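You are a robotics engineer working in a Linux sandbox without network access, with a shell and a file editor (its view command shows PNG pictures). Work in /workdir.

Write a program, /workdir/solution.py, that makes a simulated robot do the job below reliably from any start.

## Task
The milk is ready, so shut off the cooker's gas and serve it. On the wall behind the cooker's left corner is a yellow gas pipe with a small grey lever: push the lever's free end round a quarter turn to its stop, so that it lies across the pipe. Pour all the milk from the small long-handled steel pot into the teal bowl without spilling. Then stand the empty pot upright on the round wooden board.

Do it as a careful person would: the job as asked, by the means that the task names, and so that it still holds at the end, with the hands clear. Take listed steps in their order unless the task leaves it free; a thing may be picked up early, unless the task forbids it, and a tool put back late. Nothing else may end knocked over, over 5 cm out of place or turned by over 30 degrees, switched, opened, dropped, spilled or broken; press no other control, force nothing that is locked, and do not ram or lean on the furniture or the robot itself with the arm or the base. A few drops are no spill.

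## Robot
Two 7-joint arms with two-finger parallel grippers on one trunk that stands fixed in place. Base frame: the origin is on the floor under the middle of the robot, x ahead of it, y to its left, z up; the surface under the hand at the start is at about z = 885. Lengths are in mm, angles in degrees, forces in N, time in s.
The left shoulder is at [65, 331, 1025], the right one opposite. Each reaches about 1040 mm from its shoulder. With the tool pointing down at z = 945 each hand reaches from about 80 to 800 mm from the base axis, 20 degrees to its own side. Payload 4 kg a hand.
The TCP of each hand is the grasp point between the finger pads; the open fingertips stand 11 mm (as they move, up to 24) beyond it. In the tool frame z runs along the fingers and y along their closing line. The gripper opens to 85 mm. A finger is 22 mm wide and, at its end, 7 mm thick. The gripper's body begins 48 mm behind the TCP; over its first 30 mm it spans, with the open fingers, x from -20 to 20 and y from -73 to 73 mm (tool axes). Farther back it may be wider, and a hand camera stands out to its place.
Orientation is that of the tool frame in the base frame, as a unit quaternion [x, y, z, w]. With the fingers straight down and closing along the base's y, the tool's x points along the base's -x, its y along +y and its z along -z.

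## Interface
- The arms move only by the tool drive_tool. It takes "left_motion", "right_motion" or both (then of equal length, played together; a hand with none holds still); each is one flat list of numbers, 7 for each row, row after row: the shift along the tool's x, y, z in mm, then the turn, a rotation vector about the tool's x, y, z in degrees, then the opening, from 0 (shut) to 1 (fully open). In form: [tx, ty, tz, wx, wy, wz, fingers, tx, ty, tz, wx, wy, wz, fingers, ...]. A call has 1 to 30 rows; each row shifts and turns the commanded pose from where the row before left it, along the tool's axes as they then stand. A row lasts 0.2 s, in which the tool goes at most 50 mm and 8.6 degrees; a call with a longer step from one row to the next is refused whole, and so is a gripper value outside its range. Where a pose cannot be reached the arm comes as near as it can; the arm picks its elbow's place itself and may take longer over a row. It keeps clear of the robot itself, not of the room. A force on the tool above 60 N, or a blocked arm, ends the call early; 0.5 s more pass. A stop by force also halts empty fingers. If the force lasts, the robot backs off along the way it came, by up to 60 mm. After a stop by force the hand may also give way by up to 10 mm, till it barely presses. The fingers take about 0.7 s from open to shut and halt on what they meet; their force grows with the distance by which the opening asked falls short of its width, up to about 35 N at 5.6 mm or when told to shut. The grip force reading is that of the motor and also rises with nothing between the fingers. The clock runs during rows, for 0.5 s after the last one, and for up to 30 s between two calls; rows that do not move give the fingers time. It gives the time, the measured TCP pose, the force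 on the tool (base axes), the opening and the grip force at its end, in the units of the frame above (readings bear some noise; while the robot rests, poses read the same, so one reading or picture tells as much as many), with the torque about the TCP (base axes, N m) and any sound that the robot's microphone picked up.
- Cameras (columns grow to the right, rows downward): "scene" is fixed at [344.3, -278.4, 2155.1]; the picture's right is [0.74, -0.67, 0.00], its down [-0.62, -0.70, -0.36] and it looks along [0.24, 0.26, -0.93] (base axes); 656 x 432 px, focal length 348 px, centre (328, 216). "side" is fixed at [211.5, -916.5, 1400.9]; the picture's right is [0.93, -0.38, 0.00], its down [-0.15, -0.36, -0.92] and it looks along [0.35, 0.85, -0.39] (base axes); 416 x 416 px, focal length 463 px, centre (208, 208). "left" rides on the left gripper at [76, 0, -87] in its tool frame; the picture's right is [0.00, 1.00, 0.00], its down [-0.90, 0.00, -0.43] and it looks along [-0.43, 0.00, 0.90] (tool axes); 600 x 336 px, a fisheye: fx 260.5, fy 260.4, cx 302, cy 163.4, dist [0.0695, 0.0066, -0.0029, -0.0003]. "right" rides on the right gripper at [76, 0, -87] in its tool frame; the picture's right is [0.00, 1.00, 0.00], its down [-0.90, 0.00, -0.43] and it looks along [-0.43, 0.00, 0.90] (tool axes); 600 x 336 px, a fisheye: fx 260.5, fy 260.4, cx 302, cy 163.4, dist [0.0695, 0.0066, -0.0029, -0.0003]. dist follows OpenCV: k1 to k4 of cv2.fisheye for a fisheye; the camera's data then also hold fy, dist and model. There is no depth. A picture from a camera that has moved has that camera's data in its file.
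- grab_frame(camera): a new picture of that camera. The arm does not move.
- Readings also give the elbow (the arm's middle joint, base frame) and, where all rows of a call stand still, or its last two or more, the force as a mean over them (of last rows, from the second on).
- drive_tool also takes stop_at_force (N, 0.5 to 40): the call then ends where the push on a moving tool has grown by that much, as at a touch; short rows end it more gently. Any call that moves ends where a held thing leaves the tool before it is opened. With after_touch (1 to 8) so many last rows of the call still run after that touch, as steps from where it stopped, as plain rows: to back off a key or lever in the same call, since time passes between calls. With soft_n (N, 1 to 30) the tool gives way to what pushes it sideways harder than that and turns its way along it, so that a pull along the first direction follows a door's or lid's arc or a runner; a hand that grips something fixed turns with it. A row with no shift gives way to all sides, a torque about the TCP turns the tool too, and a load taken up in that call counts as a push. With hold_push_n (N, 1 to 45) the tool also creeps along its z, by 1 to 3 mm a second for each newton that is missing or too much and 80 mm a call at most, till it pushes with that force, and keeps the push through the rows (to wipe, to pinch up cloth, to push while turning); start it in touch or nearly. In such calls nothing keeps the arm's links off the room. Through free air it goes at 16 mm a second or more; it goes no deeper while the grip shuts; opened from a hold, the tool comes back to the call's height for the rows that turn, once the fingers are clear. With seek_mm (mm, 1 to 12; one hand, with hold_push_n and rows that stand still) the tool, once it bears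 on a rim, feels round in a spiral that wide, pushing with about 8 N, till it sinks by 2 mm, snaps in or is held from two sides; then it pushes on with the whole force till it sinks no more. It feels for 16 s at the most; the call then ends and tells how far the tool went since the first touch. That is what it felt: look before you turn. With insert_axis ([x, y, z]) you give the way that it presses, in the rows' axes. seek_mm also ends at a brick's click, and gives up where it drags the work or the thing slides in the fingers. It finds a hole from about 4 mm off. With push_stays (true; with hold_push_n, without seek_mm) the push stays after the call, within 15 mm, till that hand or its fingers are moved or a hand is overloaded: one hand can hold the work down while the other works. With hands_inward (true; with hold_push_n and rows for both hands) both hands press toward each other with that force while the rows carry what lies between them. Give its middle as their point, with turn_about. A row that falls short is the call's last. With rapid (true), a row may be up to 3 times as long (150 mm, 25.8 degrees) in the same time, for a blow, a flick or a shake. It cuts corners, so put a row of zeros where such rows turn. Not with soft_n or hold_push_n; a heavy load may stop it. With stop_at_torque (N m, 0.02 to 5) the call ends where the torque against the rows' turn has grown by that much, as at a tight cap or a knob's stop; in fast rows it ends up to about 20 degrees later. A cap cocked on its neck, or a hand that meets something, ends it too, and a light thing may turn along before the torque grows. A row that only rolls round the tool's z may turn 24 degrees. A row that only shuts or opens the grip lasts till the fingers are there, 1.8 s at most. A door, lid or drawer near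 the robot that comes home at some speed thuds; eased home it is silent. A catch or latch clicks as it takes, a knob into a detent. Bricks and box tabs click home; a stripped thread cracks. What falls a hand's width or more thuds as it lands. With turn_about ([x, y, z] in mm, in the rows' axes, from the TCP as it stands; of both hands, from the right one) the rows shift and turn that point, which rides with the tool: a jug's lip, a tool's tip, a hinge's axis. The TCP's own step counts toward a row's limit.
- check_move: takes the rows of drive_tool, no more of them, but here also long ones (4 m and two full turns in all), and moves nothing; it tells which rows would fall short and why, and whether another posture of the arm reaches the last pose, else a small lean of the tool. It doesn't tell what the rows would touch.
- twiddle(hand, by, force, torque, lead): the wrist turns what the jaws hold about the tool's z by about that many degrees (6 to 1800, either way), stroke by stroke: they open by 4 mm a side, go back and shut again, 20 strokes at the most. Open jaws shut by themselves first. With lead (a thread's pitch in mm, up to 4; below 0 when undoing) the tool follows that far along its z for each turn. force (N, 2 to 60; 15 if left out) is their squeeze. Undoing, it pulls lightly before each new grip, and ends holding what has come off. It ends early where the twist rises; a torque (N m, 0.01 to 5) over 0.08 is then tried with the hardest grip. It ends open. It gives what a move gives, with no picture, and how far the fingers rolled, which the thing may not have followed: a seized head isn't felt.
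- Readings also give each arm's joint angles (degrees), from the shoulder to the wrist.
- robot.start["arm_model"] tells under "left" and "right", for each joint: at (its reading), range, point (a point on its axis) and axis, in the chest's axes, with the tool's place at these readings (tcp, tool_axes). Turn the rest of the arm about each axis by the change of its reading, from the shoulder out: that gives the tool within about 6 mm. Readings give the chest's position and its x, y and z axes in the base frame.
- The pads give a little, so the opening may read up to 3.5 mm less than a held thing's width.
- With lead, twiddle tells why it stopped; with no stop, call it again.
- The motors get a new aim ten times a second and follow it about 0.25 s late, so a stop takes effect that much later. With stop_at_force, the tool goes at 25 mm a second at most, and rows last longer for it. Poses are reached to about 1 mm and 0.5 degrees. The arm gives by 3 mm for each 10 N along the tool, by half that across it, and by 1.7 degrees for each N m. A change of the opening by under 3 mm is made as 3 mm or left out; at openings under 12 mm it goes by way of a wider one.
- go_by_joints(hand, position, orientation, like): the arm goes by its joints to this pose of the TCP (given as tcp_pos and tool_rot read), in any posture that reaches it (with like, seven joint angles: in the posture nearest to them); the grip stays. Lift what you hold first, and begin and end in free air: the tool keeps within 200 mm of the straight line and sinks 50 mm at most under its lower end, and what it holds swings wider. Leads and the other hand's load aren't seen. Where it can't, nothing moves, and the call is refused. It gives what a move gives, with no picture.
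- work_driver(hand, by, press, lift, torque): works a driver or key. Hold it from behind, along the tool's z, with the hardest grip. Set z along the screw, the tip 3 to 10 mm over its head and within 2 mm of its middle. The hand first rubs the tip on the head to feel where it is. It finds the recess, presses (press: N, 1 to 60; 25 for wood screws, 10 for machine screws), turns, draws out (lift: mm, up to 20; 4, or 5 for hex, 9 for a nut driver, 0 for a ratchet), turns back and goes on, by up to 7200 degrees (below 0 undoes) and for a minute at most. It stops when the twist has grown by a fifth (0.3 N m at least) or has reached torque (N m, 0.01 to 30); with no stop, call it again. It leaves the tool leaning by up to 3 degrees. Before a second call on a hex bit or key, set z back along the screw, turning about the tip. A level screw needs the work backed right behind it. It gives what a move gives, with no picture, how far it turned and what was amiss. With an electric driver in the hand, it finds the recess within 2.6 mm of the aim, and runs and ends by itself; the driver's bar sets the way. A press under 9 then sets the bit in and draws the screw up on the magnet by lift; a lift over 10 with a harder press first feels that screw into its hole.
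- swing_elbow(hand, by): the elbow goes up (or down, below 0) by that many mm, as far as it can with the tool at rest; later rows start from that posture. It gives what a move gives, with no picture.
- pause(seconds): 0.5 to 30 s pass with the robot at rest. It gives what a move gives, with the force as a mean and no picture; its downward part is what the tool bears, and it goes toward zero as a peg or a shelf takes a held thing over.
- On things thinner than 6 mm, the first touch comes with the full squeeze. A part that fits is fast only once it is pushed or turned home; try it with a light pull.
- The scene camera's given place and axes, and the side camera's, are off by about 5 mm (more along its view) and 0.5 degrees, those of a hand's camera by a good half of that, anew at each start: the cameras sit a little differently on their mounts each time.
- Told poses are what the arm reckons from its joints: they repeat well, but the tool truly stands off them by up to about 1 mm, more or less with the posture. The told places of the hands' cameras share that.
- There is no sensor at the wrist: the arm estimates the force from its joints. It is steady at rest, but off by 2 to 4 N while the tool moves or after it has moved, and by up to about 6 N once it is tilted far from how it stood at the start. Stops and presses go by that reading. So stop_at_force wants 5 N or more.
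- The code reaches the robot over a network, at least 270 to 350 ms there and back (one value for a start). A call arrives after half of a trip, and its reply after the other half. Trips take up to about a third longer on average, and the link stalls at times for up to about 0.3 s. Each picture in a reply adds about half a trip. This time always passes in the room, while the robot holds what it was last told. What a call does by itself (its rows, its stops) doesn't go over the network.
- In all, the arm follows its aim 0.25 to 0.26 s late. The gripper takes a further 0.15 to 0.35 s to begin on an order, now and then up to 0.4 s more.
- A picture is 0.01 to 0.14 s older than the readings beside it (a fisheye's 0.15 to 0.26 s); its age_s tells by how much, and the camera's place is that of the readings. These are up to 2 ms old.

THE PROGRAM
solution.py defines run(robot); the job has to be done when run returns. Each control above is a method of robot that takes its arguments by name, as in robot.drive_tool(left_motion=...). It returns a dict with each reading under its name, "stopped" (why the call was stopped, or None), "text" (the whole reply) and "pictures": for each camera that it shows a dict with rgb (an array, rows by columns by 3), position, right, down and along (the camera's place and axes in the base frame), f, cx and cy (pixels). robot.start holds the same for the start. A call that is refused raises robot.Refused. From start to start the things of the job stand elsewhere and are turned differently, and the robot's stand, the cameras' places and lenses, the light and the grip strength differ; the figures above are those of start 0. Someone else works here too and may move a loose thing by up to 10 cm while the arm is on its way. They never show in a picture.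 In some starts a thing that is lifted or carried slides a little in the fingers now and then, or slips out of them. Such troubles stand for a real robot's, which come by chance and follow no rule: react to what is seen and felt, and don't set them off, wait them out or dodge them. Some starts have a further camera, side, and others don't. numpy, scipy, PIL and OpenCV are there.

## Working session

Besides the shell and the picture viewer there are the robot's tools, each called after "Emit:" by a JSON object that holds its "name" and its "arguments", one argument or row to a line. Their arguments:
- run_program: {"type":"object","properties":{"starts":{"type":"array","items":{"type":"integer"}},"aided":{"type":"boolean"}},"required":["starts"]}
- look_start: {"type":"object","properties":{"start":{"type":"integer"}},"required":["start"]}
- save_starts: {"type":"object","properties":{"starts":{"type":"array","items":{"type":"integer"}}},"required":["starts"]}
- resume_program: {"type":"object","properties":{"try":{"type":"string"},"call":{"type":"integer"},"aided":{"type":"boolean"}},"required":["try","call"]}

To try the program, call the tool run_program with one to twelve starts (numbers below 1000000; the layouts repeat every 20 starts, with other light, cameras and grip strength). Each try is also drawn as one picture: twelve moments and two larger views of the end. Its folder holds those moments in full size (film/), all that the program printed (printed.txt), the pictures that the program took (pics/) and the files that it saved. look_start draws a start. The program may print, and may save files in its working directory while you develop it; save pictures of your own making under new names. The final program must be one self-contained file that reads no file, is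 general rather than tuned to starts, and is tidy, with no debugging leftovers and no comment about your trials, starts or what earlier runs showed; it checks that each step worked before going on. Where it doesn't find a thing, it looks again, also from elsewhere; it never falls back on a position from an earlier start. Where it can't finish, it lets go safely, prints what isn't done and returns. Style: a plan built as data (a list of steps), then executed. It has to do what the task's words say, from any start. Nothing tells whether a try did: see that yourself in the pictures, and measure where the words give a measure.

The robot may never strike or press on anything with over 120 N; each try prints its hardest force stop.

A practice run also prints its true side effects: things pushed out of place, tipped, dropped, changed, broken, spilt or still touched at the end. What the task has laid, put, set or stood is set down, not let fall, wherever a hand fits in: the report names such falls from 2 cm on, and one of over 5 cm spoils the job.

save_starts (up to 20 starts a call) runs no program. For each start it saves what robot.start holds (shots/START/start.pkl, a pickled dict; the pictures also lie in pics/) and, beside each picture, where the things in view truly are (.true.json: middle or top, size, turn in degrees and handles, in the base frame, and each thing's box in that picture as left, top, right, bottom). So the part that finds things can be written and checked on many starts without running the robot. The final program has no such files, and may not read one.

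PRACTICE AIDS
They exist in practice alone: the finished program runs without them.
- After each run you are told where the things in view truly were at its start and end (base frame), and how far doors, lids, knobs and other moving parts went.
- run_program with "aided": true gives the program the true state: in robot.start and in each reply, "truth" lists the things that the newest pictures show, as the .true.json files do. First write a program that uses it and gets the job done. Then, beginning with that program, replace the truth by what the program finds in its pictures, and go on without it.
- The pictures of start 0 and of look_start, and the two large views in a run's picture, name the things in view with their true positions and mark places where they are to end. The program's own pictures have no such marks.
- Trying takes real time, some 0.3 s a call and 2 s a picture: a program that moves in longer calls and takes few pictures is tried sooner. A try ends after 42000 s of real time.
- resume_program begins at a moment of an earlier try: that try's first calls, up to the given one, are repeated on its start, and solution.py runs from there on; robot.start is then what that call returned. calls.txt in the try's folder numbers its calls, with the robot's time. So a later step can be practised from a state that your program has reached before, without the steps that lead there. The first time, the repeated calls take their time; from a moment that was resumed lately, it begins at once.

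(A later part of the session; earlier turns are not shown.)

View /workdir/runs/018_start27/film.png

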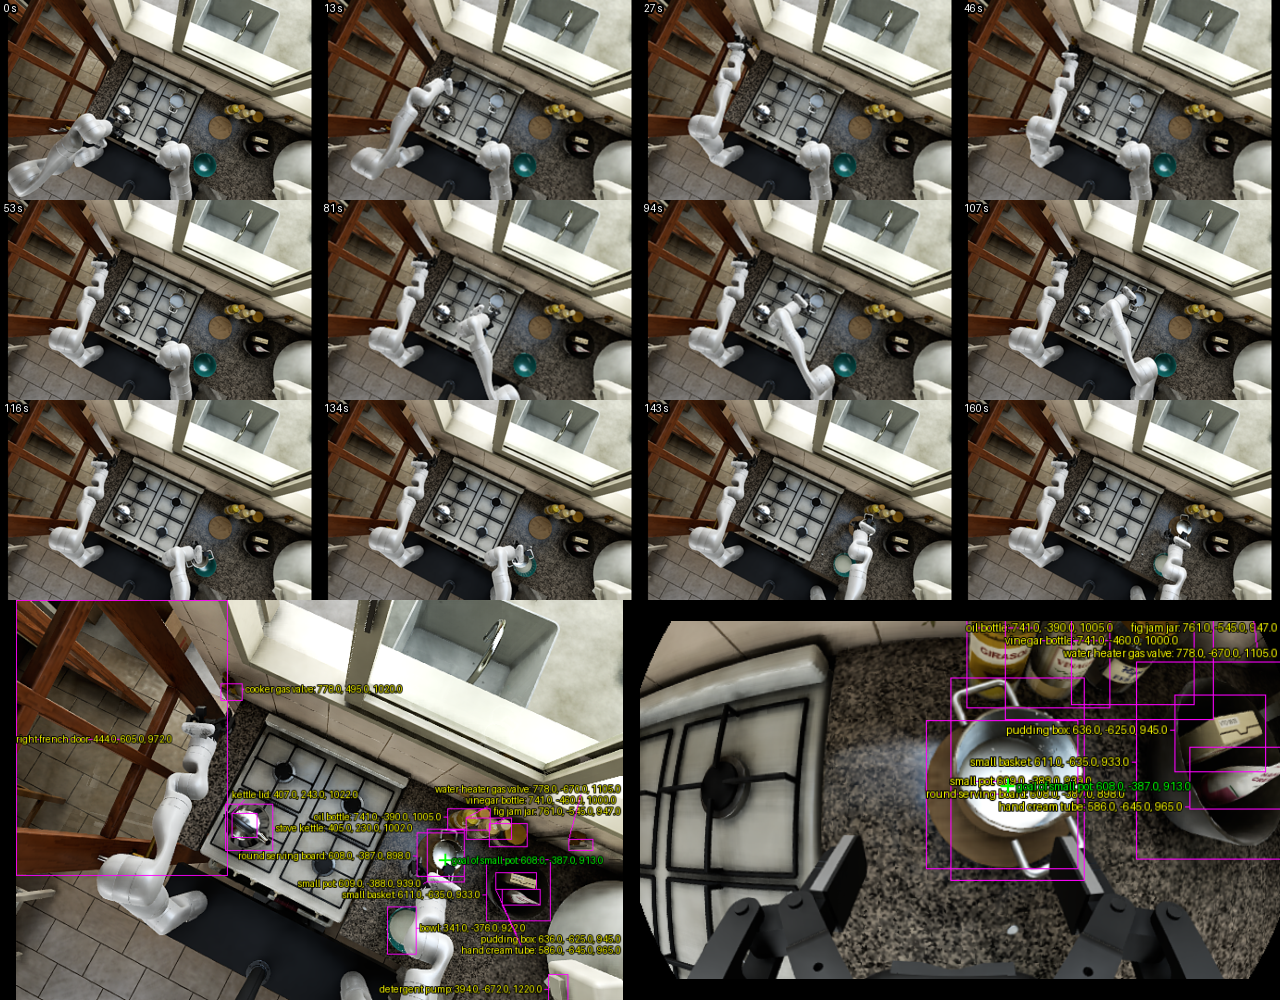

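```bash
cd /workdir; ls; ls dev; cat dev/build.sh; wc -l dev/p*.py
```

```text
dev
out
pics
runs
shots
solution.py
start0
build.sh
common.py
devlog.py
dv.py
e1.py
e2.py
e3.py
e4.py
e5.py
e6.py
e7.py
kin.py
mk_sets.py
mock.py
p1_geometry.py
p2_arms.py
p3_vision.py
p3b_finders.py
p4_body.py
p5_job.py
room_probe.py
t_23.py
t_a.py
t_b.py
t_dbg.py
t_e4.py
t_f1.py
t_f2.py
t_f3.py
t_f4.py
t_f5.py
t_f6.py
t_f7.py
t_f8.py
t_g.py
t_hob.py
t_hob2.py
t_ik.py
t_ov.py
t_plan.py
t_pour.py
t_valveplan.py
v_diff.py
v_pour.py
#!/bin/bash
# build.sh dev|final [outfile]
cd /workdir/dev; out=${2:-../solution.py}
P="p1_geometry.py p2_arms.py p3_vision.py p3b_finders.py p4_body.py p5_job.py"
if [ "$1" = dev ]; then cat $P devlog.py > $out; else cat $P | grep -v '#DEV' > $out; fi
python3 -c "import ast;ast.parse(open('$out').read())"; wc -l $out
  148 dev/p1_geometry.py
  201 dev/p2_arms.py
  103 dev/p3_vision.py
  126 dev/p3b_finders.py
   94 dev/p4_body.py
  382 dev/p5_job.py
 1054 total
```

```bash
cd /workdir; cat dev/p1_geometry.py dev/p2_arms.py
```

```text
"""Shut the cooker's gas valve, pour the milk into the teal bowl and stand the pot on the board.

The left hand pushes the lever; the right hand carries the pot by its rim. Lengths are in mm, angles in
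degrees, and poses are 4 x 4 matrices in the robot's base frame unless a name says otherwise.
"""
from collections import namedtuple

import cv2
import numpy as np
from scipy import ndimage
from scipy.optimize import least_squares, minimize
from scipy.spatial.transform import Rotation

X, Y, Z = np.eye(3)
RANDOM = np.random.default_rng(0)


class Trouble(Exception):
    """A step did not work."""


# ---------------------------------------------------------------- geometry

def shift(x=0.0, y=0.0, z=0.0):
    pose = np.eye(4)
    pose[:3, 3] = x, y, z
    return pose


def turn(axis, degrees):
    pose = np.eye(4)
    pose[:3, :3] = Rotation.from_rotvec(np.multiply(axis, degrees), degrees=True).as_matrix()
    return pose


def place(pose, points):
    return np.asarray(points, float) @ np.swapaxes(pose[..., :3, :3], -1, -2) + (
        pose[..., None, :3, 3] if np.ndim(points) > 1 else pose[..., :3, 3])


def heading_of(pose):
    return np.degrees(np.arctan2(pose[1, 0], pose[0, 0]))


def tilt_of(pose):
    return np.degrees(np.arccos(np.clip(pose[2, 2], -1, 1)))


def apart(a, b):
    return np.linalg.norm(a[..., :3, 3] - b[..., :3, 3], axis=-1)


def pointing(heading, dip):
    """Tool whose fingers point along a heading and dip below level, with the camera on top."""
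    return turn(Z, heading) @ turn(Y, dip + 90) @ turn(Z, 180)


def twist_between(a, b):
    return Rotation.from_matrix(np.swapaxes(a[..., :3, :3], -1, -2) @ b[..., :3, :3]).as_rotvec(degrees=True)


def blend(a, b, share):
    """The pose a share of the way from a to b; either may be a stack of poses."""
    pose = a + (b - a) * share
    pose[..., :3, :3] = a[..., :3, :3] @ Rotation.from_rotvec(twist_between(a, b) * share, degrees=True).as_matrix()
    return pose


def steps_between(a, b, step, swing):
    angle = np.linalg.norm(twist_between(a, b), axis=-1).max()
    return max(1, int(np.ceil(max(apart(a, b).max() / step, angle / swing))))


def ring(radius, z, count):
    angles = np.linspace(0, 2 * np.pi, count, endpoint=False)
    return np.column_stack([radius * np.cos(angles), radius * np.sin(angles), np.full(count, z)])


def distances(a, b):
    square = (a * a).sum(-1)[..., None] + (b * b).sum(-1)[..., None, :] - 2 * a @ np.swapaxes(b, -1, -2)
    return np.sqrt(np.maximum(square, 0))


class Box:
    def __init__(self, low, high, frame=np.eye(4)):
        self.half = np.subtract(high, low) / 2
        self.inverse = np.linalg.inv(frame @ shift(*(low + self.half)))

    def distance(self, points):
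        excess = np.abs(place(self.inverse, points)) - self.half
        return np.linalg.norm(np.maximum(excess, 0), axis=-1) + np.minimum(excess.max(-1), 0)


class Post:
    """An upright cylinder that stands on the x-y plane."""

    def __init__(self, centre, radius, top):
        self.centre, self.radius, self.top = np.array(centre[:2]), radius, top

    def distance(self, points):
        out = np.linalg.norm(points[..., :2] - self.centre, axis=-1) - self.radius
        over = np.maximum(points[..., 2] - self.top, -points[..., 2])
        return np.hypot(np.maximum(out, 0), np.maximum(over, 0)) + np.minimum(np.maximum(out, over), 0)


# ---------------------------------------------------------------- shapes of the things

COUNTER_Z, GRATE_Z = 890.0, 915.0
BOWL_RADIUS, BOWL_TOP = 72.5, COUNTER_Z + 63
BOARD_RADIUS, BOARD_TOP = 80.0, COUNTER_Z + 16

# The pot's frame lies in the middle of its foot, with x along the handles.
POT_RADIUS, POT_HEIGHT = 52.0, 65.0
HANDLE_Z, HANDLE_WIDTH, HANDLE_END = 54.0, 55.0, 86.0
POT_HULL = np.vstack([ring(POT_RADIUS, 0, 12), ring(POT_RADIUS, POT_HEIGHT, 12),
                      [[x * HANDLE_END, y * HANDLE_WIDTH / 2, HANDLE_Z] for x in (-1, 1) for y in (-1, 1)]])
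POT_PARTS = [Post((0, 0), POT_RADIUS, POT_HEIGHT),
             Box((-HANDLE_END, -HANDLE_WIDTH / 2, HANDLE_Z - 3), (HANDLE_END, HANDLE_WIDTH / 2, HANDLE_Z + 3))]

# The valve's frame lies on its pivot, with x into the wall; the lever shuts from up (0) toward -y (90).
LEVER_X, LEVER_WIDTH, LEVER_LENGTH = -24.0, 14.0, 65.0

# The kitchen's frame lies on the floor under the middle of the cooker's grates, with x toward the wall.
VALVE_IN_KITCHEN = shift(276, 415, 1020)
DOOR_IN_KITCHEN = shift(268, 546, 0) @ turn(Z, 6)


def furniture(kitchen):
    fixed = [((290, -1600, 0), (700, 527, 2600)),        # wall
             ((-295, -1600, 0), (290, 407, COUNTER_Z)),  # counter
             ((-348, -278, 0), (290, 285, GRATE_Z)),     # cooker with its knobs and rail
             ((240, -278, 0), (290, 285, 945)),          # its back ledge
             ((-138, 37, 900), (-88, 217, 1093)),        # kettle's spout and handle
             ((-130, -850, 890), (210, -640, 1010)),     # room for the basket
             ((-143, -1300, 1000), (290, -753, 2600)),   # boiler
             ((-2000, 1100, 0), (700, 2000, 2600)),      # chairs and the other door leaf
             ((-2000, -2000, 2250), (700, 2000, 2600))]  # ceiling
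    door = [((-697, -22, 0), (0, 22, 2100)), ((-680, -85, 900), (-505, 85, 960)), ((-665, -70, 960), (-635, 70, 1110))]
    kettle = Post(place(kitchen, np.array([-113, 148, 0])), 82, 1025)
    return [Box(*box, kitchen) for box in fixed] + [Box(*box, kitchen @ DOOR_IN_KITCHEN) for box in door] + [kettle]


def bottles(kitchen, board):
    """The room behind the board, where the bottles stand."""
    front = np.clip(place(np.linalg.inv(kitchen), board)[0] + 110, 50, 250)
    return Box((front, -700, COUNTER_Z), (290, -445, 1125), kitchen)


# ---------------------------------------------------------------- arm model and path planning

TRUNK = [Box((-95, -470, 600), (160, 470, 742)), Box((-100, -42, 740), (-15, 42, 1500)),
         Box((-95, -125, 1400), (105, 125, 1620))]
SHOULDERS = [Post((60, 330), 55, 1075), Post((60, -330), 55, 1075)]

# Balls that cover the arm: (share of the link, radius), and for the hand (x, y, z, radius) in the tool's frame.
UPPER_ARM = np.array([[0.3, 55], [0.45, 52], [0.6, 52], [0.73, 55], [0.86, 62], [1.0, 72]])
FOREARM = np.array([[0.2, 60], [0.4, 50], [0.6, 48], [0.8, 54], [1.0, 60]])
HAND = np.array([[0, 0, -250, 50], [0, 0, -200, 48], [0, 0, -155, 48], [0, 0, -110, 46], [58, -25, -165, 28],
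                 [58, 25, -165, 28], [76, 0, -92, 30], [-50, 0, -105, 28], [0, -45, -68, 30], [0, 45, -68, 30],
                 [0, -40, -30, 20], [0, 40, -30, 20], [0, 0, -5, 14]], float)
JOINT_WEIGHT = np.array([1, 1.3, 0.9, 1, 0.6, 0.6, 0.35])
JOINT_SPARE = np.array([42, 35, 42, 20, 42, 25, 42])
LONGEST_LEG = 22.0  # go_by_joints keeps to the posture asked for only over short legs


class Arm:
    """Kinematics of one arm, for stacks of postures."""

    def __init__(self, start, side):
        model = start["arm_model"][side]
        chest, chest_axes = np.array(start["chest position"]), np.array(start["chest axes"])
        self.rest = np.array(model["at"])
        self.low, self.high = np.array(model["range"]).T
        self.points = chest + np.array(model["point"]) @ chest_axes
        self.axes = np.array(model["axis"]) @ chest_axes
        self.axes /= np.linalg.norm(self.axes, axis=1, keepdims=True)
        self.tool = shift(*(chest + np.array(model["tcp"]) @ chest_axes))
        self.tool[:3, :3] = Rotation.from_matrix((np.array(model["tool_axes"]) @ chest_axes).T).as_matrix()

    def chain(self, q):
        """Points and axes of the joints, and the tool's pose."""
        q = np.atleast_2d(q)
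        moved, points, axes = np.tile(np.eye(4), (len(q), 1, 1)), [], []
        for angle, point, axis in zip(np.radians(q - self.rest).T[..., None, None], self.points, self.axes):
            points.append(place(moved, point))
            axes.append(moved[:, :3, :3] @ axis)
            cross = np.cross(np.eye(3), axis)
            moved[:, :3, :3] = moved[:, :3, :3] @ (np.eye(3) + np.sin(angle) * cross + (1 - np.cos(angle)) * (cross @ cross))
            moved[:, :3, 3] = points[-1] - moved[:, :3, :3] @ point
        return np.stack(points, 1), np.stack(axes, 1), moved @ self.tool

    def solve(self, pose, q, rounds):
        """Least-motion inverse kinematics from the postures q, and which of them arrived."""
        for _ in range(rounds):
            points, axes, tool = self.chain(q)
            spin = Rotation.from_matrix(pose[..., :3, :3] @ tool[:, :3, :3].transpose(0, 2, 1)).as_rotvec()
            miss = np.hstack([pose[..., :3, 3] - tool[:, :3, 3], 200 * spin])
            jacobian = np.concatenate([np.cross(axes, tool[:, None, :3, 3] - points), 200 * axes], 2)
            step = (jacobian @ np.linalg.solve(jacobian.transpose(0, 2, 1) @ jacobian + 100 * np.eye(6), miss[..., None]))[..., 0]
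            step *= np.minimum(1, 0.4 / (np.abs(step).max(1, keepdims=True) + 1e-9))
            q = np.clip(q + np.degrees(step), self.low + 4, self.high - 4)
        return q, np.linalg.norm(miss, axis=1) < 1.5

    def balls(self, q, hand=HAND):
        points, _, tool = self.chain(q)
        shoulder, elbow, wrist = points[:, 1:2], points[:, 3:4], points[:, 5:6]
        centres = [shoulder + (elbow - shoulder) * UPPER_ARM[:, :1], elbow + (wrist - elbow) * FOREARM[:, :1],
                   place(tool, hand[:, :3])]
        return np.concatenate(centres, 1), np.r_[UPPER_ARM[:, 1], FOREARM[:, 1], hand[:, 3]]


def joint_line(a, b, step=2.0):
    return np.linspace(a, b, int(np.abs(b - a).max() / step) + 2)


class Planner:
    """Keeps one arm, and what it carries, clear of the room and of the rest of the robot."""

    def __init__(self, arm, obstacles, other_arm, load=()):
        self.arm, self.obstacles, self.other_arm = arm, obstacles + TRUNK, other_arm
        self.hand = np.vstack([HAND] + [[*point, 0] for point in load])

    def gaps(self, q):
        """Free room round each ball of each posture."""
        centres, radii = self.arm.balls(q, self.hand)
        upper, hand = len(UPPER_ARM) - 1, len(UPPER_ARM) + len(FOREARM) + 1
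        gap = np.min([thing.distance(centres) for thing in self.obstacles], 0)
        gap = np.minimum(gap, (distances(centres, self.other_arm[0]) - self.other_arm[1]).min(-1))
        for shoulder in SHOULDERS:
            gap[:, upper:] = np.minimum(gap[:, upper:], shoulder.distance(centres[:, upper:]))
        gap[:, hand:] = np.minimum(gap[:, hand:], (distances(centres[:, hand:], centres[:, :upper]) - radii[:upper]).min(-1))
        return gap - radii

    def clearance(self, q):
        return self.gaps(q).min(1)

    def rehearse(self, q, ways):
        """Follow each way (a list of poses) from its posture as drive_tool would: its cost and last posture."""
        ways, last = np.asarray(ways), self.arm.chain(q)[2]
        arrived, tightest, spare, motion = True, np.inf, np.inf, 0
        for pose in np.swapaxes(ways, 0, 1):
            count = steps_between(last, pose, 30, 7)
            for k in range(1, count + 1):
                before = q
                q, there = self.arm.solve(blend(last, pose, k / count), q, 4)
                arrived = arrived & there
                tightest = np.minimum(tightest, self.gaps(q))
                spare = np.minimum(spare, np.minimum(q - self.arm.low, self.arm.high - q))
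                motion = motion + np.abs(q - before).max(1)
            last = pose
        arm_and_hand = len(UPPER_ARM) + len(FOREARM) + len(HAND)
        comfort = np.where(np.arange(tightest.shape[1]) < arm_and_hand, 75, 30)
        cost = (np.maximum(comfort - tightest, 0) ** 2).sum(1) / 10 + (np.maximum(JOINT_SPARE - spare, 0) ** 2).sum(1) / 3
        safe = arrived & (tightest[:, :arm_and_hand].min(1) > 3) & (tightest.min(1) > -8)
        return np.where(safe, cost + motion, np.inf), q

    def entries(self, way, now):
        """The best few postures from which to follow a way: their costs, and the first and last postures."""
        q, arrived = self.arm.solve(way[0], RANDOM.uniform(self.arm.low, self.arm.high, (200, 7)) * 0.8, 50)
        q = q[arrived & (self.clearance(q) > 0)]
        if not len(q):
            return []
        q = q[np.unique(np.round(q[:, :3] / 12), axis=0, return_index=True)[1]]
        cost, last = self.rehearse(q, [way])
        cost += 0.4 * np.linalg.norm((q - now) * JOINT_WEIGHT, axis=1)
        return [(cost[k], q[k], last[k]) for k in np.argsort(cost)[:16] if np.isfinite(cost[k])]

    def crowding(self, q, comfort):
        probes = np.atleast_2d(q)[:, None] + np.vstack([np.zeros(7), 0.2 * np.eye(7)])
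        crowd = (np.maximum(comfort - self.gaps(probes.reshape(-1, 7)), 0) ** 3).sum(1).reshape(-1, 8) / 400
        return crowd[:, 0].sum(), (crowd[:, 1:] - crowd[:, :1]) / 0.2

    def escape(self, q, wanted=45.0):
        """A nearby posture that has backed straight away from whatever is close."""
        for _ in range(40):
            if self.clearance(q)[0] >= wanted:
                break
            slope = self.crowding(q, wanted + 10)[1][0] / JOINT_WEIGHT ** 2
            q = np.clip(q - 0.5 * slope / np.abs(slope).max(), self.arm.low + 1, self.arm.high - 1)
        return q

    def search(self, a, b, margin):
        """A free path of postures from a to b, by two random trees that grow toward each other."""
        def free_part(p, q):
            line = joint_line(p, q)
            return line[:np.argmin(np.r_[self.clearance(line) >= margin, False])]

        def grow(tree, goal, reach):
            branch = min(tree, key=lambda path: np.sum(((path[-1] - goal) * JOINT_WEIGHT) ** 2))
            part = free_part(branch[-1], branch[-1] + (goal - branch[-1]) * min(1, reach / (np.abs(goal - branch[-1]).max() + 1e-9)))
            if len(part) > 1:
                tree.append(branch + [part[-1]])
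            return tree[-1][-1]

        trees = [[a]], [[b]]
        for k in range(3000):
            new = grow(trees[k % 2], RANDOM.uniform(self.arm.low + 15, self.arm.high - 15), 40)
            if np.allclose(grow(trees[1 - k % 2], new, 400), new):
                break
        else:
            raise Trouble("there is no free way for the arm")
        path = trees[0][-1] + trees[1][-1][-2::-1]
        for _ in range(80):
            path = np.vstack([joint_line(p, q, 6)[:-1] for p, q in zip(path, path[1:])] + [b])
            i, j = np.sort(RANDOM.choice(len(path), 2, replace=False))
            part = free_part(path[i], path[j])
            if len(part) and np.allclose(part[-1], path[j]):
                path = np.vstack([path[:i + 1], path[j:]])
        return path

    def relax(self, path, count=36):
        """Pull a path taut while pushing it away from obstacles."""
        run = np.r_[0, np.cumsum(np.linalg.norm(np.diff(path, axis=0) * JOINT_WEIGHT, axis=1))]
        even = np.column_stack([np.interp(np.linspace(0, run[-1], count), run, joint) for joint in path.T])

        def cost(inner):
            crowd, slope = self.crowding(inner.reshape(-1, 7), 75)
            step = np.diff(np.vstack([path[0], inner.reshape(-1, 7), path[-1]]), axis=0) * JOINT_WEIGHT
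            return crowd + 2 * (step ** 2).sum(), (slope + 4 * (step[:-1] - step[1:]) * JOINT_WEIGHT).ravel()

        bounds = list(zip(self.arm.low + 4, self.arm.high - 4)) * (count - 2)
        inner = minimize(cost, even[1:-1].ravel(), jac=True, method="L-BFGS-B", bounds=bounds, options={"maxiter": 80}).x
        return np.vstack([path[0], inner.reshape(-1, 7), path[-1]])

    def corners(self, path):
        """The postures of a path that join it in short legs and keep its clearance."""
        path = np.vstack([joint_line(p, q, 4)[:-1] for p, q in zip(path, path[1:])] + [path[-1]])
        gap, found, i = self.clearance(path), [], 0
        while i < len(path) - 1:
            for j in range(len(path) - 1, i, -1):
                short = np.abs(path[j] - path[i]).max() <= LONGEST_LEG
                if short and self.clearance(joint_line(path[i], path[j])).min() > min(gap[i:j + 1].min(), 55) - 4:
                    break
            found.append(path[j])
            i = j
        return found

    def route(self, a, b):
        """Postures that lead from a to b."""
        def worst(path):
            return min(self.clearance(joint_line(p, q)).min() for p, q in zip(path, path[1:]))

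        if worst([a, b]) >= min(50, self.clearance(np.array([a, b])).min() - 1):
            return self.corners([a, b])
        ends = np.array([self.escape(a), self.escape(b)])
        rough = self.search(*ends, min(28, self.clearance(ends).min() - 2))
        return self.corners([a, *max(self.relax(rough), rough, key=worst), b])
```

```bash
cd /workdir; cat dev/p4_body.py dev/p5_job.py dev/devlog.py
```

```text
# ---------------------------------------------------------------- the robot

class Body:
    """Moves the robot, takes its pictures and keeps its latest readings."""

    def __init__(self, robot):
        self.robot, self.readings = robot, robot.start
        self.arms = {side: Arm(robot.start, side) for side in ("left", "right")}
        self.opening = {side: 1.0 for side in self.arms}
        self.mounts = {side: find_camera_mount(View(robot.start["pictures"][side]), self.tool(side)) for side in self.arms}
        self.scene_correction = np.eye(4)

    def call(self, control, **arguments):
        """Use one of the robot's controls; tells why it was stopped, if it was."""
        try:
            self.readings = {**self.readings, **getattr(self.robot, control)(**arguments)}
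        except self.robot.Refused as refusal:
            raise Trouble(f"{control} was refused: {refusal}") from None
        return self.readings["stopped"]

    def read(self, side, name):
        return np.array(self.readings[f"{side}_{name}"])

    def joints(self, side):
        return self.read(side, "joint angles")

    def tool(self, side):
        pose = shift(*self.read(side, "tcp_pos"))
        pose[:3, :3] = Rotation.from_quat(self.read(side, "tool_rot")).as_matrix()
        return pose

    def look(self, camera):
        self.call("grab_frame", camera=camera)
        picture = self.readings["pictures"][camera]
        if camera == "scene":
            return View(picture, self.scene_correction)
        return View(picture, shift(*(place(self.tool(camera), self.mounts[camera]) - picture["position"])))

    def planner(self, side, obstacles, load=()):
        other = "left" if side == "right" else "right"
        centres, radii = self.arms[other].balls(self.joints(other))
        return Planner(self.arms[side], obstacles, (centres[0], radii), load)

    def travel(self, side, posture, obstacles):
        """Take the empty hand to a posture through the joints, planning anew where the arm strays from the way."""
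        planner = self.planner(side, obstacles)
        for _ in range(5):
            for corner in planner.route(self.joints(side), posture):
                pose = planner.arm.chain(corner)[2][0]
                if self.call("go_by_joints", hand=side, position=pose[:3, 3].tolist(), like=corner.tolist(),
                             orientation=Rotation.from_matrix(pose[:3, :3]).as_quat().tolist()):
                    raise Trouble(f"the {side} arm was stopped on its way")
                LOG(self, side, f'leg c{planner.clearance(corner)[0]:.0f}/{planner.clearance(self.joints(side))[0]:.0f}', corner)  #DEV
                if np.abs(self.joints(side) - corner).max() > 12:
                    break
            else:
                return
        raise Trouble(f"the {side} arm does not keep to its way")

    def drive(self, side, poses, **options):
        """Pass through the poses, one a row; tells why the move was stopped, if it was."""
        poses = [self.tool(side), *poses]
        rows = [[*place(np.linalg.inv(a), b[:3, 3]), *twist_between(a, b), self.opening[side]] for a, b in zip(poses, poses[1:])]
        stopped = self.call("drive_tool", **{f"{side}_motion": np.ravel(rows).tolist()}, **options)
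        LOG(self, side, f'drive{len(rows)}', poses[-1])  #DEV
        return stopped

    def follow(self, side, poses):
        """Pass through the poses in free air."""
        if self.drive(side, poses):
            raise Trouble(f"the {side} arm was stopped: {self.readings['stopped']}")
        if apart(self.tool(side), poses[-1]) > 12:
            raise Trouble(f"the {side} arm fell short")

    def glide(self, side, goal, step=18.0, swing=4.0):
        """Go straight to a pose, starting and ending gently."""
        start = self.tool(side)
        count = steps_between(start, goal, step, swing) + 1
        calls = -(-count // 30)
        shares = (1 - np.cos(np.linspace(0, np.pi, -(-count // calls) + 1)[1:])) / 2
        for call in range(calls):
            self.follow(side, [blend(start, goal, (call + share) / calls) for share in shares])

    def feel(self, side, goal, force, step):
        """Creep toward a nearby pose; true if a touch ended the move."""
        start = self.tool(side)
        count = min(30, steps_between(start, goal, step, 1.0))
        return bool(self.drive(side, [blend(start, goal, k / count) for k in range(1, count + 1)], stop_at_force=force))

    def grip(self, side, opening):
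        self.opening[side] = opening
        self.drive(side, [self.tool(side)] * 3)


# ---------------------------------------------------------------- poses for the lever and the pot

VALVE_LOOKOUT = shift(-110, -25, 35)
CARRY_Z = GRATE_Z + 60
HALF_OPEN = 0.45

# A slow trickle runs down the pot's wall and sprays, so the pot is tipped briskly, low over the bowl's middle.
POUR_TILTS = np.r_[0, 2, 6, 11, np.arange(17, 109, 6.5), 111, 112]
LIP_INSET, RIM_GAP, EMPTY_TILT = 52.0, 10.0, 104.0

# The hand takes the pot's rim on one side; the milk leaves between the other side and the far handle.
Grasp = namedtuple("Grasp", "hold spout")
GRASPS = [Grasp(turn(Z, flip + side * 20) @ shift(-6, -side * 50, 62) @ pointing(0, dip), flip + side * 65)
          for flip in (0, 180) for side in (-1, 1) for dip in (40, 55)]


def behind_lever(valve, hand, angle, gap=0.0):
    """Tool pose in which the shut fingertips lie a gap behind the lever's free end."""
    touch = place(turn(X, angle), np.array([LEVER_X, LEVER_WIDTH / 2 + gap, LEVER_LENGTH - 10]))
    return valve @ shift(*touch) @ shift(0, 13, 13) @ hand @ shift(z=-10)


def tipped(spout, tilt):
    """Pose of the pot that pours along x into a bowl at the origin, as low as clears the bowl's rim."""
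    pot = shift(LIP_INSET - BOWL_RADIUS, 0, BOWL_TOP) @ turn(Y, tilt) @ shift(-POT_RADIUS, 0, -POT_HEIGHT) @ turn(Z, -spout)
    rises = np.arange(90, 5, -0.5)
    rim = place(np.linalg.inv(pot), ring(BOWL_RADIUS, BOWL_TOP, 90) - rises[:, None, None] * Z)
    gaps = np.min([part.distance(rim).min(1) for part in POT_PARTS], 0)
    return shift(z=rises[np.argmin(np.r_[gaps[:-1] > RIM_GAP, False])]) @ pot


def pour_ways(bowl, grasp, tilts):
    """The pot's poses through the tilts, for each of a fan of directions in which it may pour."""
    poses = np.array([tipped(grasp.spout, tilt) for tilt in tilts])
    straight = grasp.spout - 180 * round(grasp.spout / 180)
    return np.array([shift(*bowl) @ turn(Z, straight + angle) @ poses for angle in range(-90, 76, 15)])


# ---------------------------------------------------------------- the job

class Job:
    """What is known of the things, and the actions of which the plan is made."""

    def __init__(self, robot):
        self.body = Body(robot)
        self.kitchen = self.valve = self.pusher = self.lever = None
        self.dishes = {BOWL: None, BOARD: None}
        self.pot = self.grasp = self.hold = self.tipping = None
        self.poured = False

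    # ------------------------------------------------ knowing the room

    def obstacles(self):
        if self.kitchen is None:
            return []
        things = furniture(self.kitchen)
        things += [Post(at, dish.profile[0][0] + 2, dish.profile[0][1]) for dish, at in self.dishes.items() if at is not None]
        return things + [bottles(self.kitchen, self.kitchen[:3, 3] if self.dishes[BOARD] is None else self.dishes[BOARD])]

    def easiest(self, side, ways):
        """The index of the way of tool poses that the arm follows best from where it is."""
        load = place(np.linalg.inv(self.hold), POT_HULL) if side == "right" and self.hold is not None else ()
        postures = np.tile(self.body.joints(side), (len(ways), 1))
        cost = self.body.planner(side, self.obstacles(), load).rehearse(postures, ways)[0]
        NOTE('easiest', cost.round())  #DEV
        if not np.isfinite(cost.min()):
            raise Trouble(f"the {side} arm has no free way on from here")
        return cost.argmin()

    def observe(self, *needed):
        """Look at the bowl, the board and the pot in the hand; gives the hand's view and the scene's."""
        hand, scene = self.body.look("right"), self.body.look("scene")
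        if self.hold is not None:
            self.check_hold(hand)
        for dish, expected in self.dishes.items():
            found = find_dish(dish, hand, scene, self.kitchen, expected)
            NOTE(dish.name, found, truth=dish.name)  #DEV
            if found is not None:
                self.dishes[dish] = found
            elif dish in needed:
                raise Trouble(f"the {dish.name} is not to be seen")
        return hand, scene

    def held_pot(self):
        return self.body.tool("right") @ np.linalg.inv(self.hold)

    def fingers_empty(self):
        return self.body.read("right", "grip_width") < 1.5

    def check_hold(self, view):
        hold = None if self.fingers_empty() else find_hold(view, self.body.tool("right"), self.grasp.hold)
        if hold is None:
            raise Trouble("the pot is not seen in the fingers")
        self.hold = hold
        NOTE('held', place(self.held_pot(), 32.5 * Z), 'tilt', tilt_of(self.held_pot()).round(), 'slid', twist_between(self.grasp.hold, hold), truth='pot')  #DEV

    def find_cooker(self):
        in_scene = find_kitchen(self.body.look("scene"), height_doubt=8)
        guess = None if in_scene is None else shift(*in_scene[:2, 3]) @ turn(Z, heading_of(in_scene))
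        by_hand = find_kitchen(self.body.look("right"), guess)
        self.kitchen = guess if by_hand is None else by_hand
        if self.kitchen is None:
            raise Trouble("the cooker is not to be seen")
        if in_scene is not None:
            self.body.scene_correction = self.kitchen @ np.linalg.inv(in_scene)
        NOTE('kitchen', self.kitchen[:3, 3], heading_of(self.kitchen).round(1), by_hand is not None)  #DEV

    # ------------------------------------------------ the gas valve

    def face_valve(self):
        if self.pusher is not None:
            return
        valve, options = self.kitchen @ VALVE_IN_KITCHEN, []
        planner = self.body.planner("left", self.obstacles())
        for hand in pointing(16, 22), pointing(22, 28):
            way = [valve @ VALVE_LOOKOUT @ hand, behind_lever(valve, hand, 0, 8) @ shift(z=-35),
                   *[behind_lever(valve, hand, angle) for angle in (0, 30, 60, 90)], valve @ VALVE_LOOKOUT @ hand]
            options += [(cost, first, hand) for cost, first, _ in planner.entries(way, self.body.joints("left"))]
        if not options:
            raise Trouble("the valve is out of reach")
        _, posture, hand = min(options, key=lambda option: option[0])
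        self.body.travel("left", posture, self.obstacles())
        self.pusher = hand

    def read_lever(self):
        view = self.body.look("left")
        valve = find_valve(view, self.kitchen @ VALVE_IN_KITCHEN)
        lever = None if valve is None else find_lever(view, valve)
        if lever is None:
            raise Trouble("the valve's lever is not to be seen")
        self.valve, self.lever = valve, lever
        NOTE('valve', valve[:3, 3], lever, truth='valve')  #DEV

    def push_lever(self):
        """Push in short strokes, each from where the lever has got to, since the arm gives under a stiff lever."""
        body, valve, hand = self.body, self.valve, self.pusher
        angles = np.arange(-10.0, 101.0)
        arc = np.array([behind_lever(valve, hand, angle) for angle in angles])

        def reached():
            return angles[apart(arc, body.tool("left")).argmin()]

        ready = behind_lever(valve, hand, self.lever, 8)
        body.opening["left"] = 0.0
        body.glide("left", ready @ shift(z=-45))
        if body.feel("left", ready, 9, 4):
            raise Trouble("the fingers met something on their way behind the lever")
        for _ in range(20):
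            if reached() > 74:
                break
            goal = behind_lever(valve, hand, reached() + 10)
            body.drive("left", [blend(body.tool("left"), goal, share) for share in (1 / 3, 2 / 3, 1)])
        for force in 15, 30, 40:
            body.feel("left", behind_lever(valve, hand, 90, -25), force, 2)
            if reached() > 86:
                break
        body.glide("left", behind_lever(valve, hand, min(reached(), 90), 15))
        body.glide("left", valve @ VALVE_LOOKOUT @ hand)
        body.grip("left", 1.0)

    def check_lever(self):
        self.read_lever()
        if self.lever < 87:
            raise Trouble(f"the lever stands at {self.lever:.0f} of 90 degrees")

    # ------------------------------------------------ taking the pot

    def locate_pot(self):
        """Search the cooker, the board and the counter."""
        views = self.observe(BOWL, BOARD)
        places = [(self.kitchen @ shift(z=GRATE_Z), 238), (shift(*self.dishes[BOARD]) @ shift(z=BOARD_TOP), 70),
                  (self.kitchen @ shift(-20, -500, COUNTER_Z), 238)]
        pot, score = max((find_pot(views, *where) for where in places), key=lambda found: found[1])
        NOTE('pot', pot[:3, 3], heading_of(pot).round(), score.round(2), truth='pot')  #DEV
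        if score < 0.3:
            raise Trouble("the pot is not to be seen")
        self.pot = pot

    def pot_moved(self, reach):
        """Look at the standing pot from close by; true if it is not where it was thought to be."""
        pot, score = find_pot([self.body.look("right")], self.pot, reach)
        NOTE('pot close', pot[:3, 3], heading_of(pot).round(), score.round(2), truth='pot')  #DEV
        if score < 0.35:
            raise Trouble("the pot is not to be seen from close by")
        moved, self.pot = apart(pot, self.pot) > 5, pot
        return moved

    def choose_grasp(self):
        """The grasp, and the posture to start it from, with which the arm does the rest best."""
        body, options = self.body, []
        for grasp in GRASPS:
            tool = self.pot @ grasp.hold
            if tool[0, 2] < 0:
                continue
            way = [tool @ shift(z=-110), tool, shift(z=CARRY_Z - self.pot[2, 3]) @ tool]
            entries = body.planner("right", self.obstacles()).entries(way, body.joints("right"))
            if not entries:
                continue
            cost, first, last = map(np.array, zip(*entries))
            ways = (self.board_ways() if self.poured else pour_ways(self.dishes[BOWL], grasp, (0, 40, 80, 115, 60, 0))) @ grasp.hold
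            loaded = body.planner("right", self.obstacles(), place(np.linalg.inv(grasp.hold), POT_HULL))
            onward = loaded.rehearse(np.repeat(last, len(ways), 0), np.tile(ways, (len(last), 1, 1, 1)))[0]
            cost += onward.reshape(len(last), -1).min(1)
            NOTE('grasp', grasp.spout, np.degrees(np.arcsin(-grasp.hold[2, 2])).round(), cost.min().round(), first[cost.argmin()].round())  #DEV
            options += [option for option in zip(cost, first, [grasp] * len(cost)) if np.isfinite(option[0])]
        if not options:
            raise Trouble("the pot is out of reach")
        return min(options, key=lambda option: option[0])[1:]

    def take_pot(self):
        if self.hold is not None:
            return
        body = self.body
        self.locate_pot()
        posture, self.grasp = self.choose_grasp()
        body.travel("right", posture, self.obstacles() + [Post(self.pot[:3, 3], 60, self.pot[2, 3] + 70)])
        for _ in range(3):
            self.pot_moved(112)
            body.opening["right"] = HALF_OPEN
            body.glide("right", self.pot @ self.grasp.hold @ shift(z=-110))
            body.glide("right", self.pot @ self.grasp.hold @ shift(z=-50))
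            if not self.pot_moved(112):
                break
            body.glide("right", body.tool("right") @ shift(z=-60))
        else:
            raise Trouble("the pot does not stay in one place")
        if body.feel("right", self.pot @ self.grasp.hold, 8, 4):
            raise Trouble("the fingers met something on their way over the rim")
        body.grip("right", 0.0)
        self.check_hold(body.look("right"))
        body.glide("right", shift(z=CARRY_Z - self.pot[2, 3]) @ body.tool("right"), 10)

    def hover(self, dish, pose_over):
        """Bring the pot to its pose over a dish, following the dish if it was moved and the pot if it slid."""
        for _ in range(4):
            self.body.glide("right", pose_over(self.dishes[dish]) @ self.hold, 15, 3)
            self.observe(dish)
            wanted = pose_over(self.dishes[dish])
            if apart(wanted, self.held_pot()) < 12 and tilt_of(self.held_pot()) < 8:
                return wanted
        raise Trouble(f"the pot does not come to rest over the {dish.name}")

    # ------------------------------------------------ pouring

    def carry_to_bowl(self):
        self.observe(BOWL)
        ways = pour_ways(self.dishes[BOWL], self.grasp, POUR_TILTS)
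        way = ways[self.easiest("right", ways[:, [0, 8, 14, -1, 10, 0]] @ self.hold)]
        self.tipping = shift(*-self.dishes[BOWL]) @ way
        self.hover(BOWL, lambda bowl: shift(*bowl) @ shift(z=12) @ self.tipping[0])

    def pour(self):
        body, poses = self.body, shift(*self.dishes[BOWL]) @ self.tipping
        body.glide("right", poses[0] @ self.hold, 6, 2)
        body.follow("right", poses[1:] @ self.hold)
        self.check_hold(body.look("right"))
        if tilt_of(self.held_pot()) < EMPTY_TILT + 3:
            body.glide("right", poses[-1] @ self.hold)
            self.check_hold(body.look("right"))
        steepest = tilt_of(self.held_pot())
        body.call("pause", seconds=2)
        body.glide("right", shift(z=8) @ poses[-1] @ self.hold)
        body.follow("right", shift(z=8) @ poses[-2::-1] @ self.hold)
        if steepest < EMPTY_TILT:
            raise Trouble(f"the pot was tipped by only {steepest:.0f} degrees")

    def check_bowl(self):
        _, scene = self.observe()
        if shows_milk(scene, self.dishes[BOWL]) is False:
            raise Trouble("there is no milk in the bowl")
        self.poured = True

    # ------------------------------------------------ standing the pot on the board

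    def board_ways(self):
        """The pot's poses above and on the board, for each way round that it may stand."""
        return np.array([[shift(*self.dishes[BOARD][:2], z) @ turn(Z, heading) for z in (CARRY_Z, BOARD_TOP)]
                         for heading in range(-180, 180, 15)])

    def carry_to_board(self):
        self.observe(BOARD)
        ways = self.board_ways()
        above = shift(*-self.dishes[BOARD]) @ ways[self.easiest("right", ways @ self.hold), 0]
        self.pot = shift(z=BOARD_TOP - CARRY_Z) @ self.hover(BOARD, lambda board: shift(*board) @ above)

    def set_down(self):
        """Lower the pot to where it is to stand, feel it touch, let go and draw back."""
        body = self.body
        body.glide("right", shift(z=25) @ self.pot @ self.hold, 10, 3)
        self.check_hold(body.look("right"))
        body.glide("right", shift(z=12) @ self.pot @ self.hold, 6, 2)
        for _ in range(3):
            touched = body.feel("right", shift(z=-12) @ self.pot @ self.hold, 6, 1.5)
            if self.held_pot()[2, 3] < self.pot[2, 3] + 5:
                break
        else:
            raise Trouble("the pot met something before it was down")
        if not touched:
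            raise Trouble("nothing bears the pot")
        self.let_go()

    def let_go(self):
        self.hold = None
        self.body.grip("right", HALF_OPEN)
        self.body.glide("right", self.body.tool("right") @ shift(z=-110))
        self.body.grip("right", 1.0)

    def check_pot(self):
        self.pot_moved(56)
        self.observe(BOARD)
        off = np.linalg.norm((self.pot[:3, 3] - self.dishes[BOARD])[:2])
        if off > BOARD_RADIUS - POT_RADIUS:
            raise Trouble(f"the pot stands {off:.0f} mm off the board's middle")

    # ------------------------------------------------ after a trouble

    def step_aside(self, side, reach, height):
        """Move up and aside, to see things from elsewhere; a held pot is levelled."""
        tool = self.body.tool(side)
        if side == "right" and self.hold is not None:
            pot = self.held_pot()
            tool = shift(*pot[:3, 3]) @ turn(Z, heading_of(pot)) @ self.hold
        raised = shift(z=max(0, height - tool[2, 3])) @ tool
        offsets = RANDOM.permutation(ring(reach, 0, 12))[:5]
        ways = [[raised, shift(*offset) @ raised] for offset in offsets]
        for pose in ways[self.easiest(side, ways)]:
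            self.body.glide(side, pose, 12, 3)

    def recover_left(self):
        if self.body.opening["left"] < 1:
            self.body.glide("left", self.valve @ VALVE_LOOKOUT @ self.pusher)
            self.body.grip("left", 1.0)
        elif self.pusher is not None and self.lever is None:
            self.step_aside("left", 30, 0)

    def recover_right(self):
        if self.body.opening["right"] < 1 and (self.hold is None or self.fingers_empty()):
            self.let_go()
        self.step_aside("right", 90, 1130 if self.hold is None else 1080)

    def give_up(self):
        """Put a pot that is still held back where it last stood or was to stand."""
        if self.hold is not None:
            self.body.glide("right", shift(z=CARRY_Z - self.pot[2, 3]) @ self.pot @ self.hold, 12, 3)
            self.set_down()


Step = namedtuple("Step", "aim actions recovery")
PLAN = [
    Step("find the cooker", [Job.find_cooker], Job.recover_right),
    Step("shut the gas valve", [Job.face_valve, Job.read_lever, Job.push_lever, Job.check_lever], Job.recover_left),
    Step("pour the milk into the bowl", [Job.take_pot, Job.carry_to_bowl, Job.pour, Job.check_bowl], Job.recover_right),
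    Step("stand the pot on the board", [Job.take_pot, Job.carry_to_board, Job.set_down, Job.check_pot], Job.recover_right),
]
ATTEMPTS = 5


def attempt(job, actions):
    """Do the actions in turn; true if all of them worked."""
    try:
        for action in actions:
            NOTE('>>', action.__name__)  #DEV
            action(job)
    except Trouble as trouble:
        print(f"  trouble: {trouble}")
        NOTE('TROUBLE', trouble)  #DEV
        return False
    return True


def run(robot):
    job = Job(robot)
    for number, step in enumerate(PLAN):
        for _ in range(ATTEMPTS):
            if attempt(job, step.actions):
                print(f"done: {step.aim}")
                break
            attempt(job, [step.recovery])
        else:
            attempt(job, [Job.give_up])
            print("not done: " + "; ".join(left.aim for left in PLAN[number:]))
            return


_F = open('log.txt', 'w'); _T = {}; _DATA = []
np.set_printoptions(suppress=True, linewidth=200, precision=1)
def NOTE(*a, truth=None):
    t = ''
    if truth and _T:
        t = [v for k, v in _T.items() if truth in k]
        t = 'TRUE ' + str({k: t[0][k] for k in ('centre', 'pivot', 'now', 'tilt', 'yaw') if k in t[0]}) if t else ''
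    print(*a, t, file=_F, flush=True)
def LOG(body, side, what, target=None):
    r = body.readings
    extra = [l for l in r['text'].split('\n') if l and not l.startswith(('time_s', 'left_', 'right_', 'chest ')) and 'joints allow' not in l]
    d = f"dq{np.abs(body.joints(side) - target).max():.0f}" if target.ndim == 1 else f"dp{(body.tool(side) - target)[:3, 3].round(1)}"
    NOTE(f"  {r['time_s']:.0f} {side[0]} {what} p{body.read(side,'tcp_pos').round()} q{body.joints(side).round().astype(int)} {d} F{body.read(side,'contact_force')} w{r[side+'_grip_width']}", *extra)
_look = Body.look
def _devlook(self, camera):
    v = _look(self, camera)
    _T.update({t['name']: t for t in self.readings.get('truth') or []})
    _DATA.append(dict(cam=camera, time=self.readings['time_s'], rgb=v.rgb.astype(np.uint8), view={k: getattr(v, k) for k in ('position', 'axes', 'focus', 'centre', 'bend')}, truth=dict(_T), tool={s: self.tool(s) for s in self.arms}))
    NOTE('  look', camera, len(_DATA) - 1)
    return v
Body.look = _devlook
_run = run
def run(robot):
    import pickle
    try:
        _run(robot)
    finally:
        pickle.dump(_DATA, open('looks.pkl', 'wb'))
```

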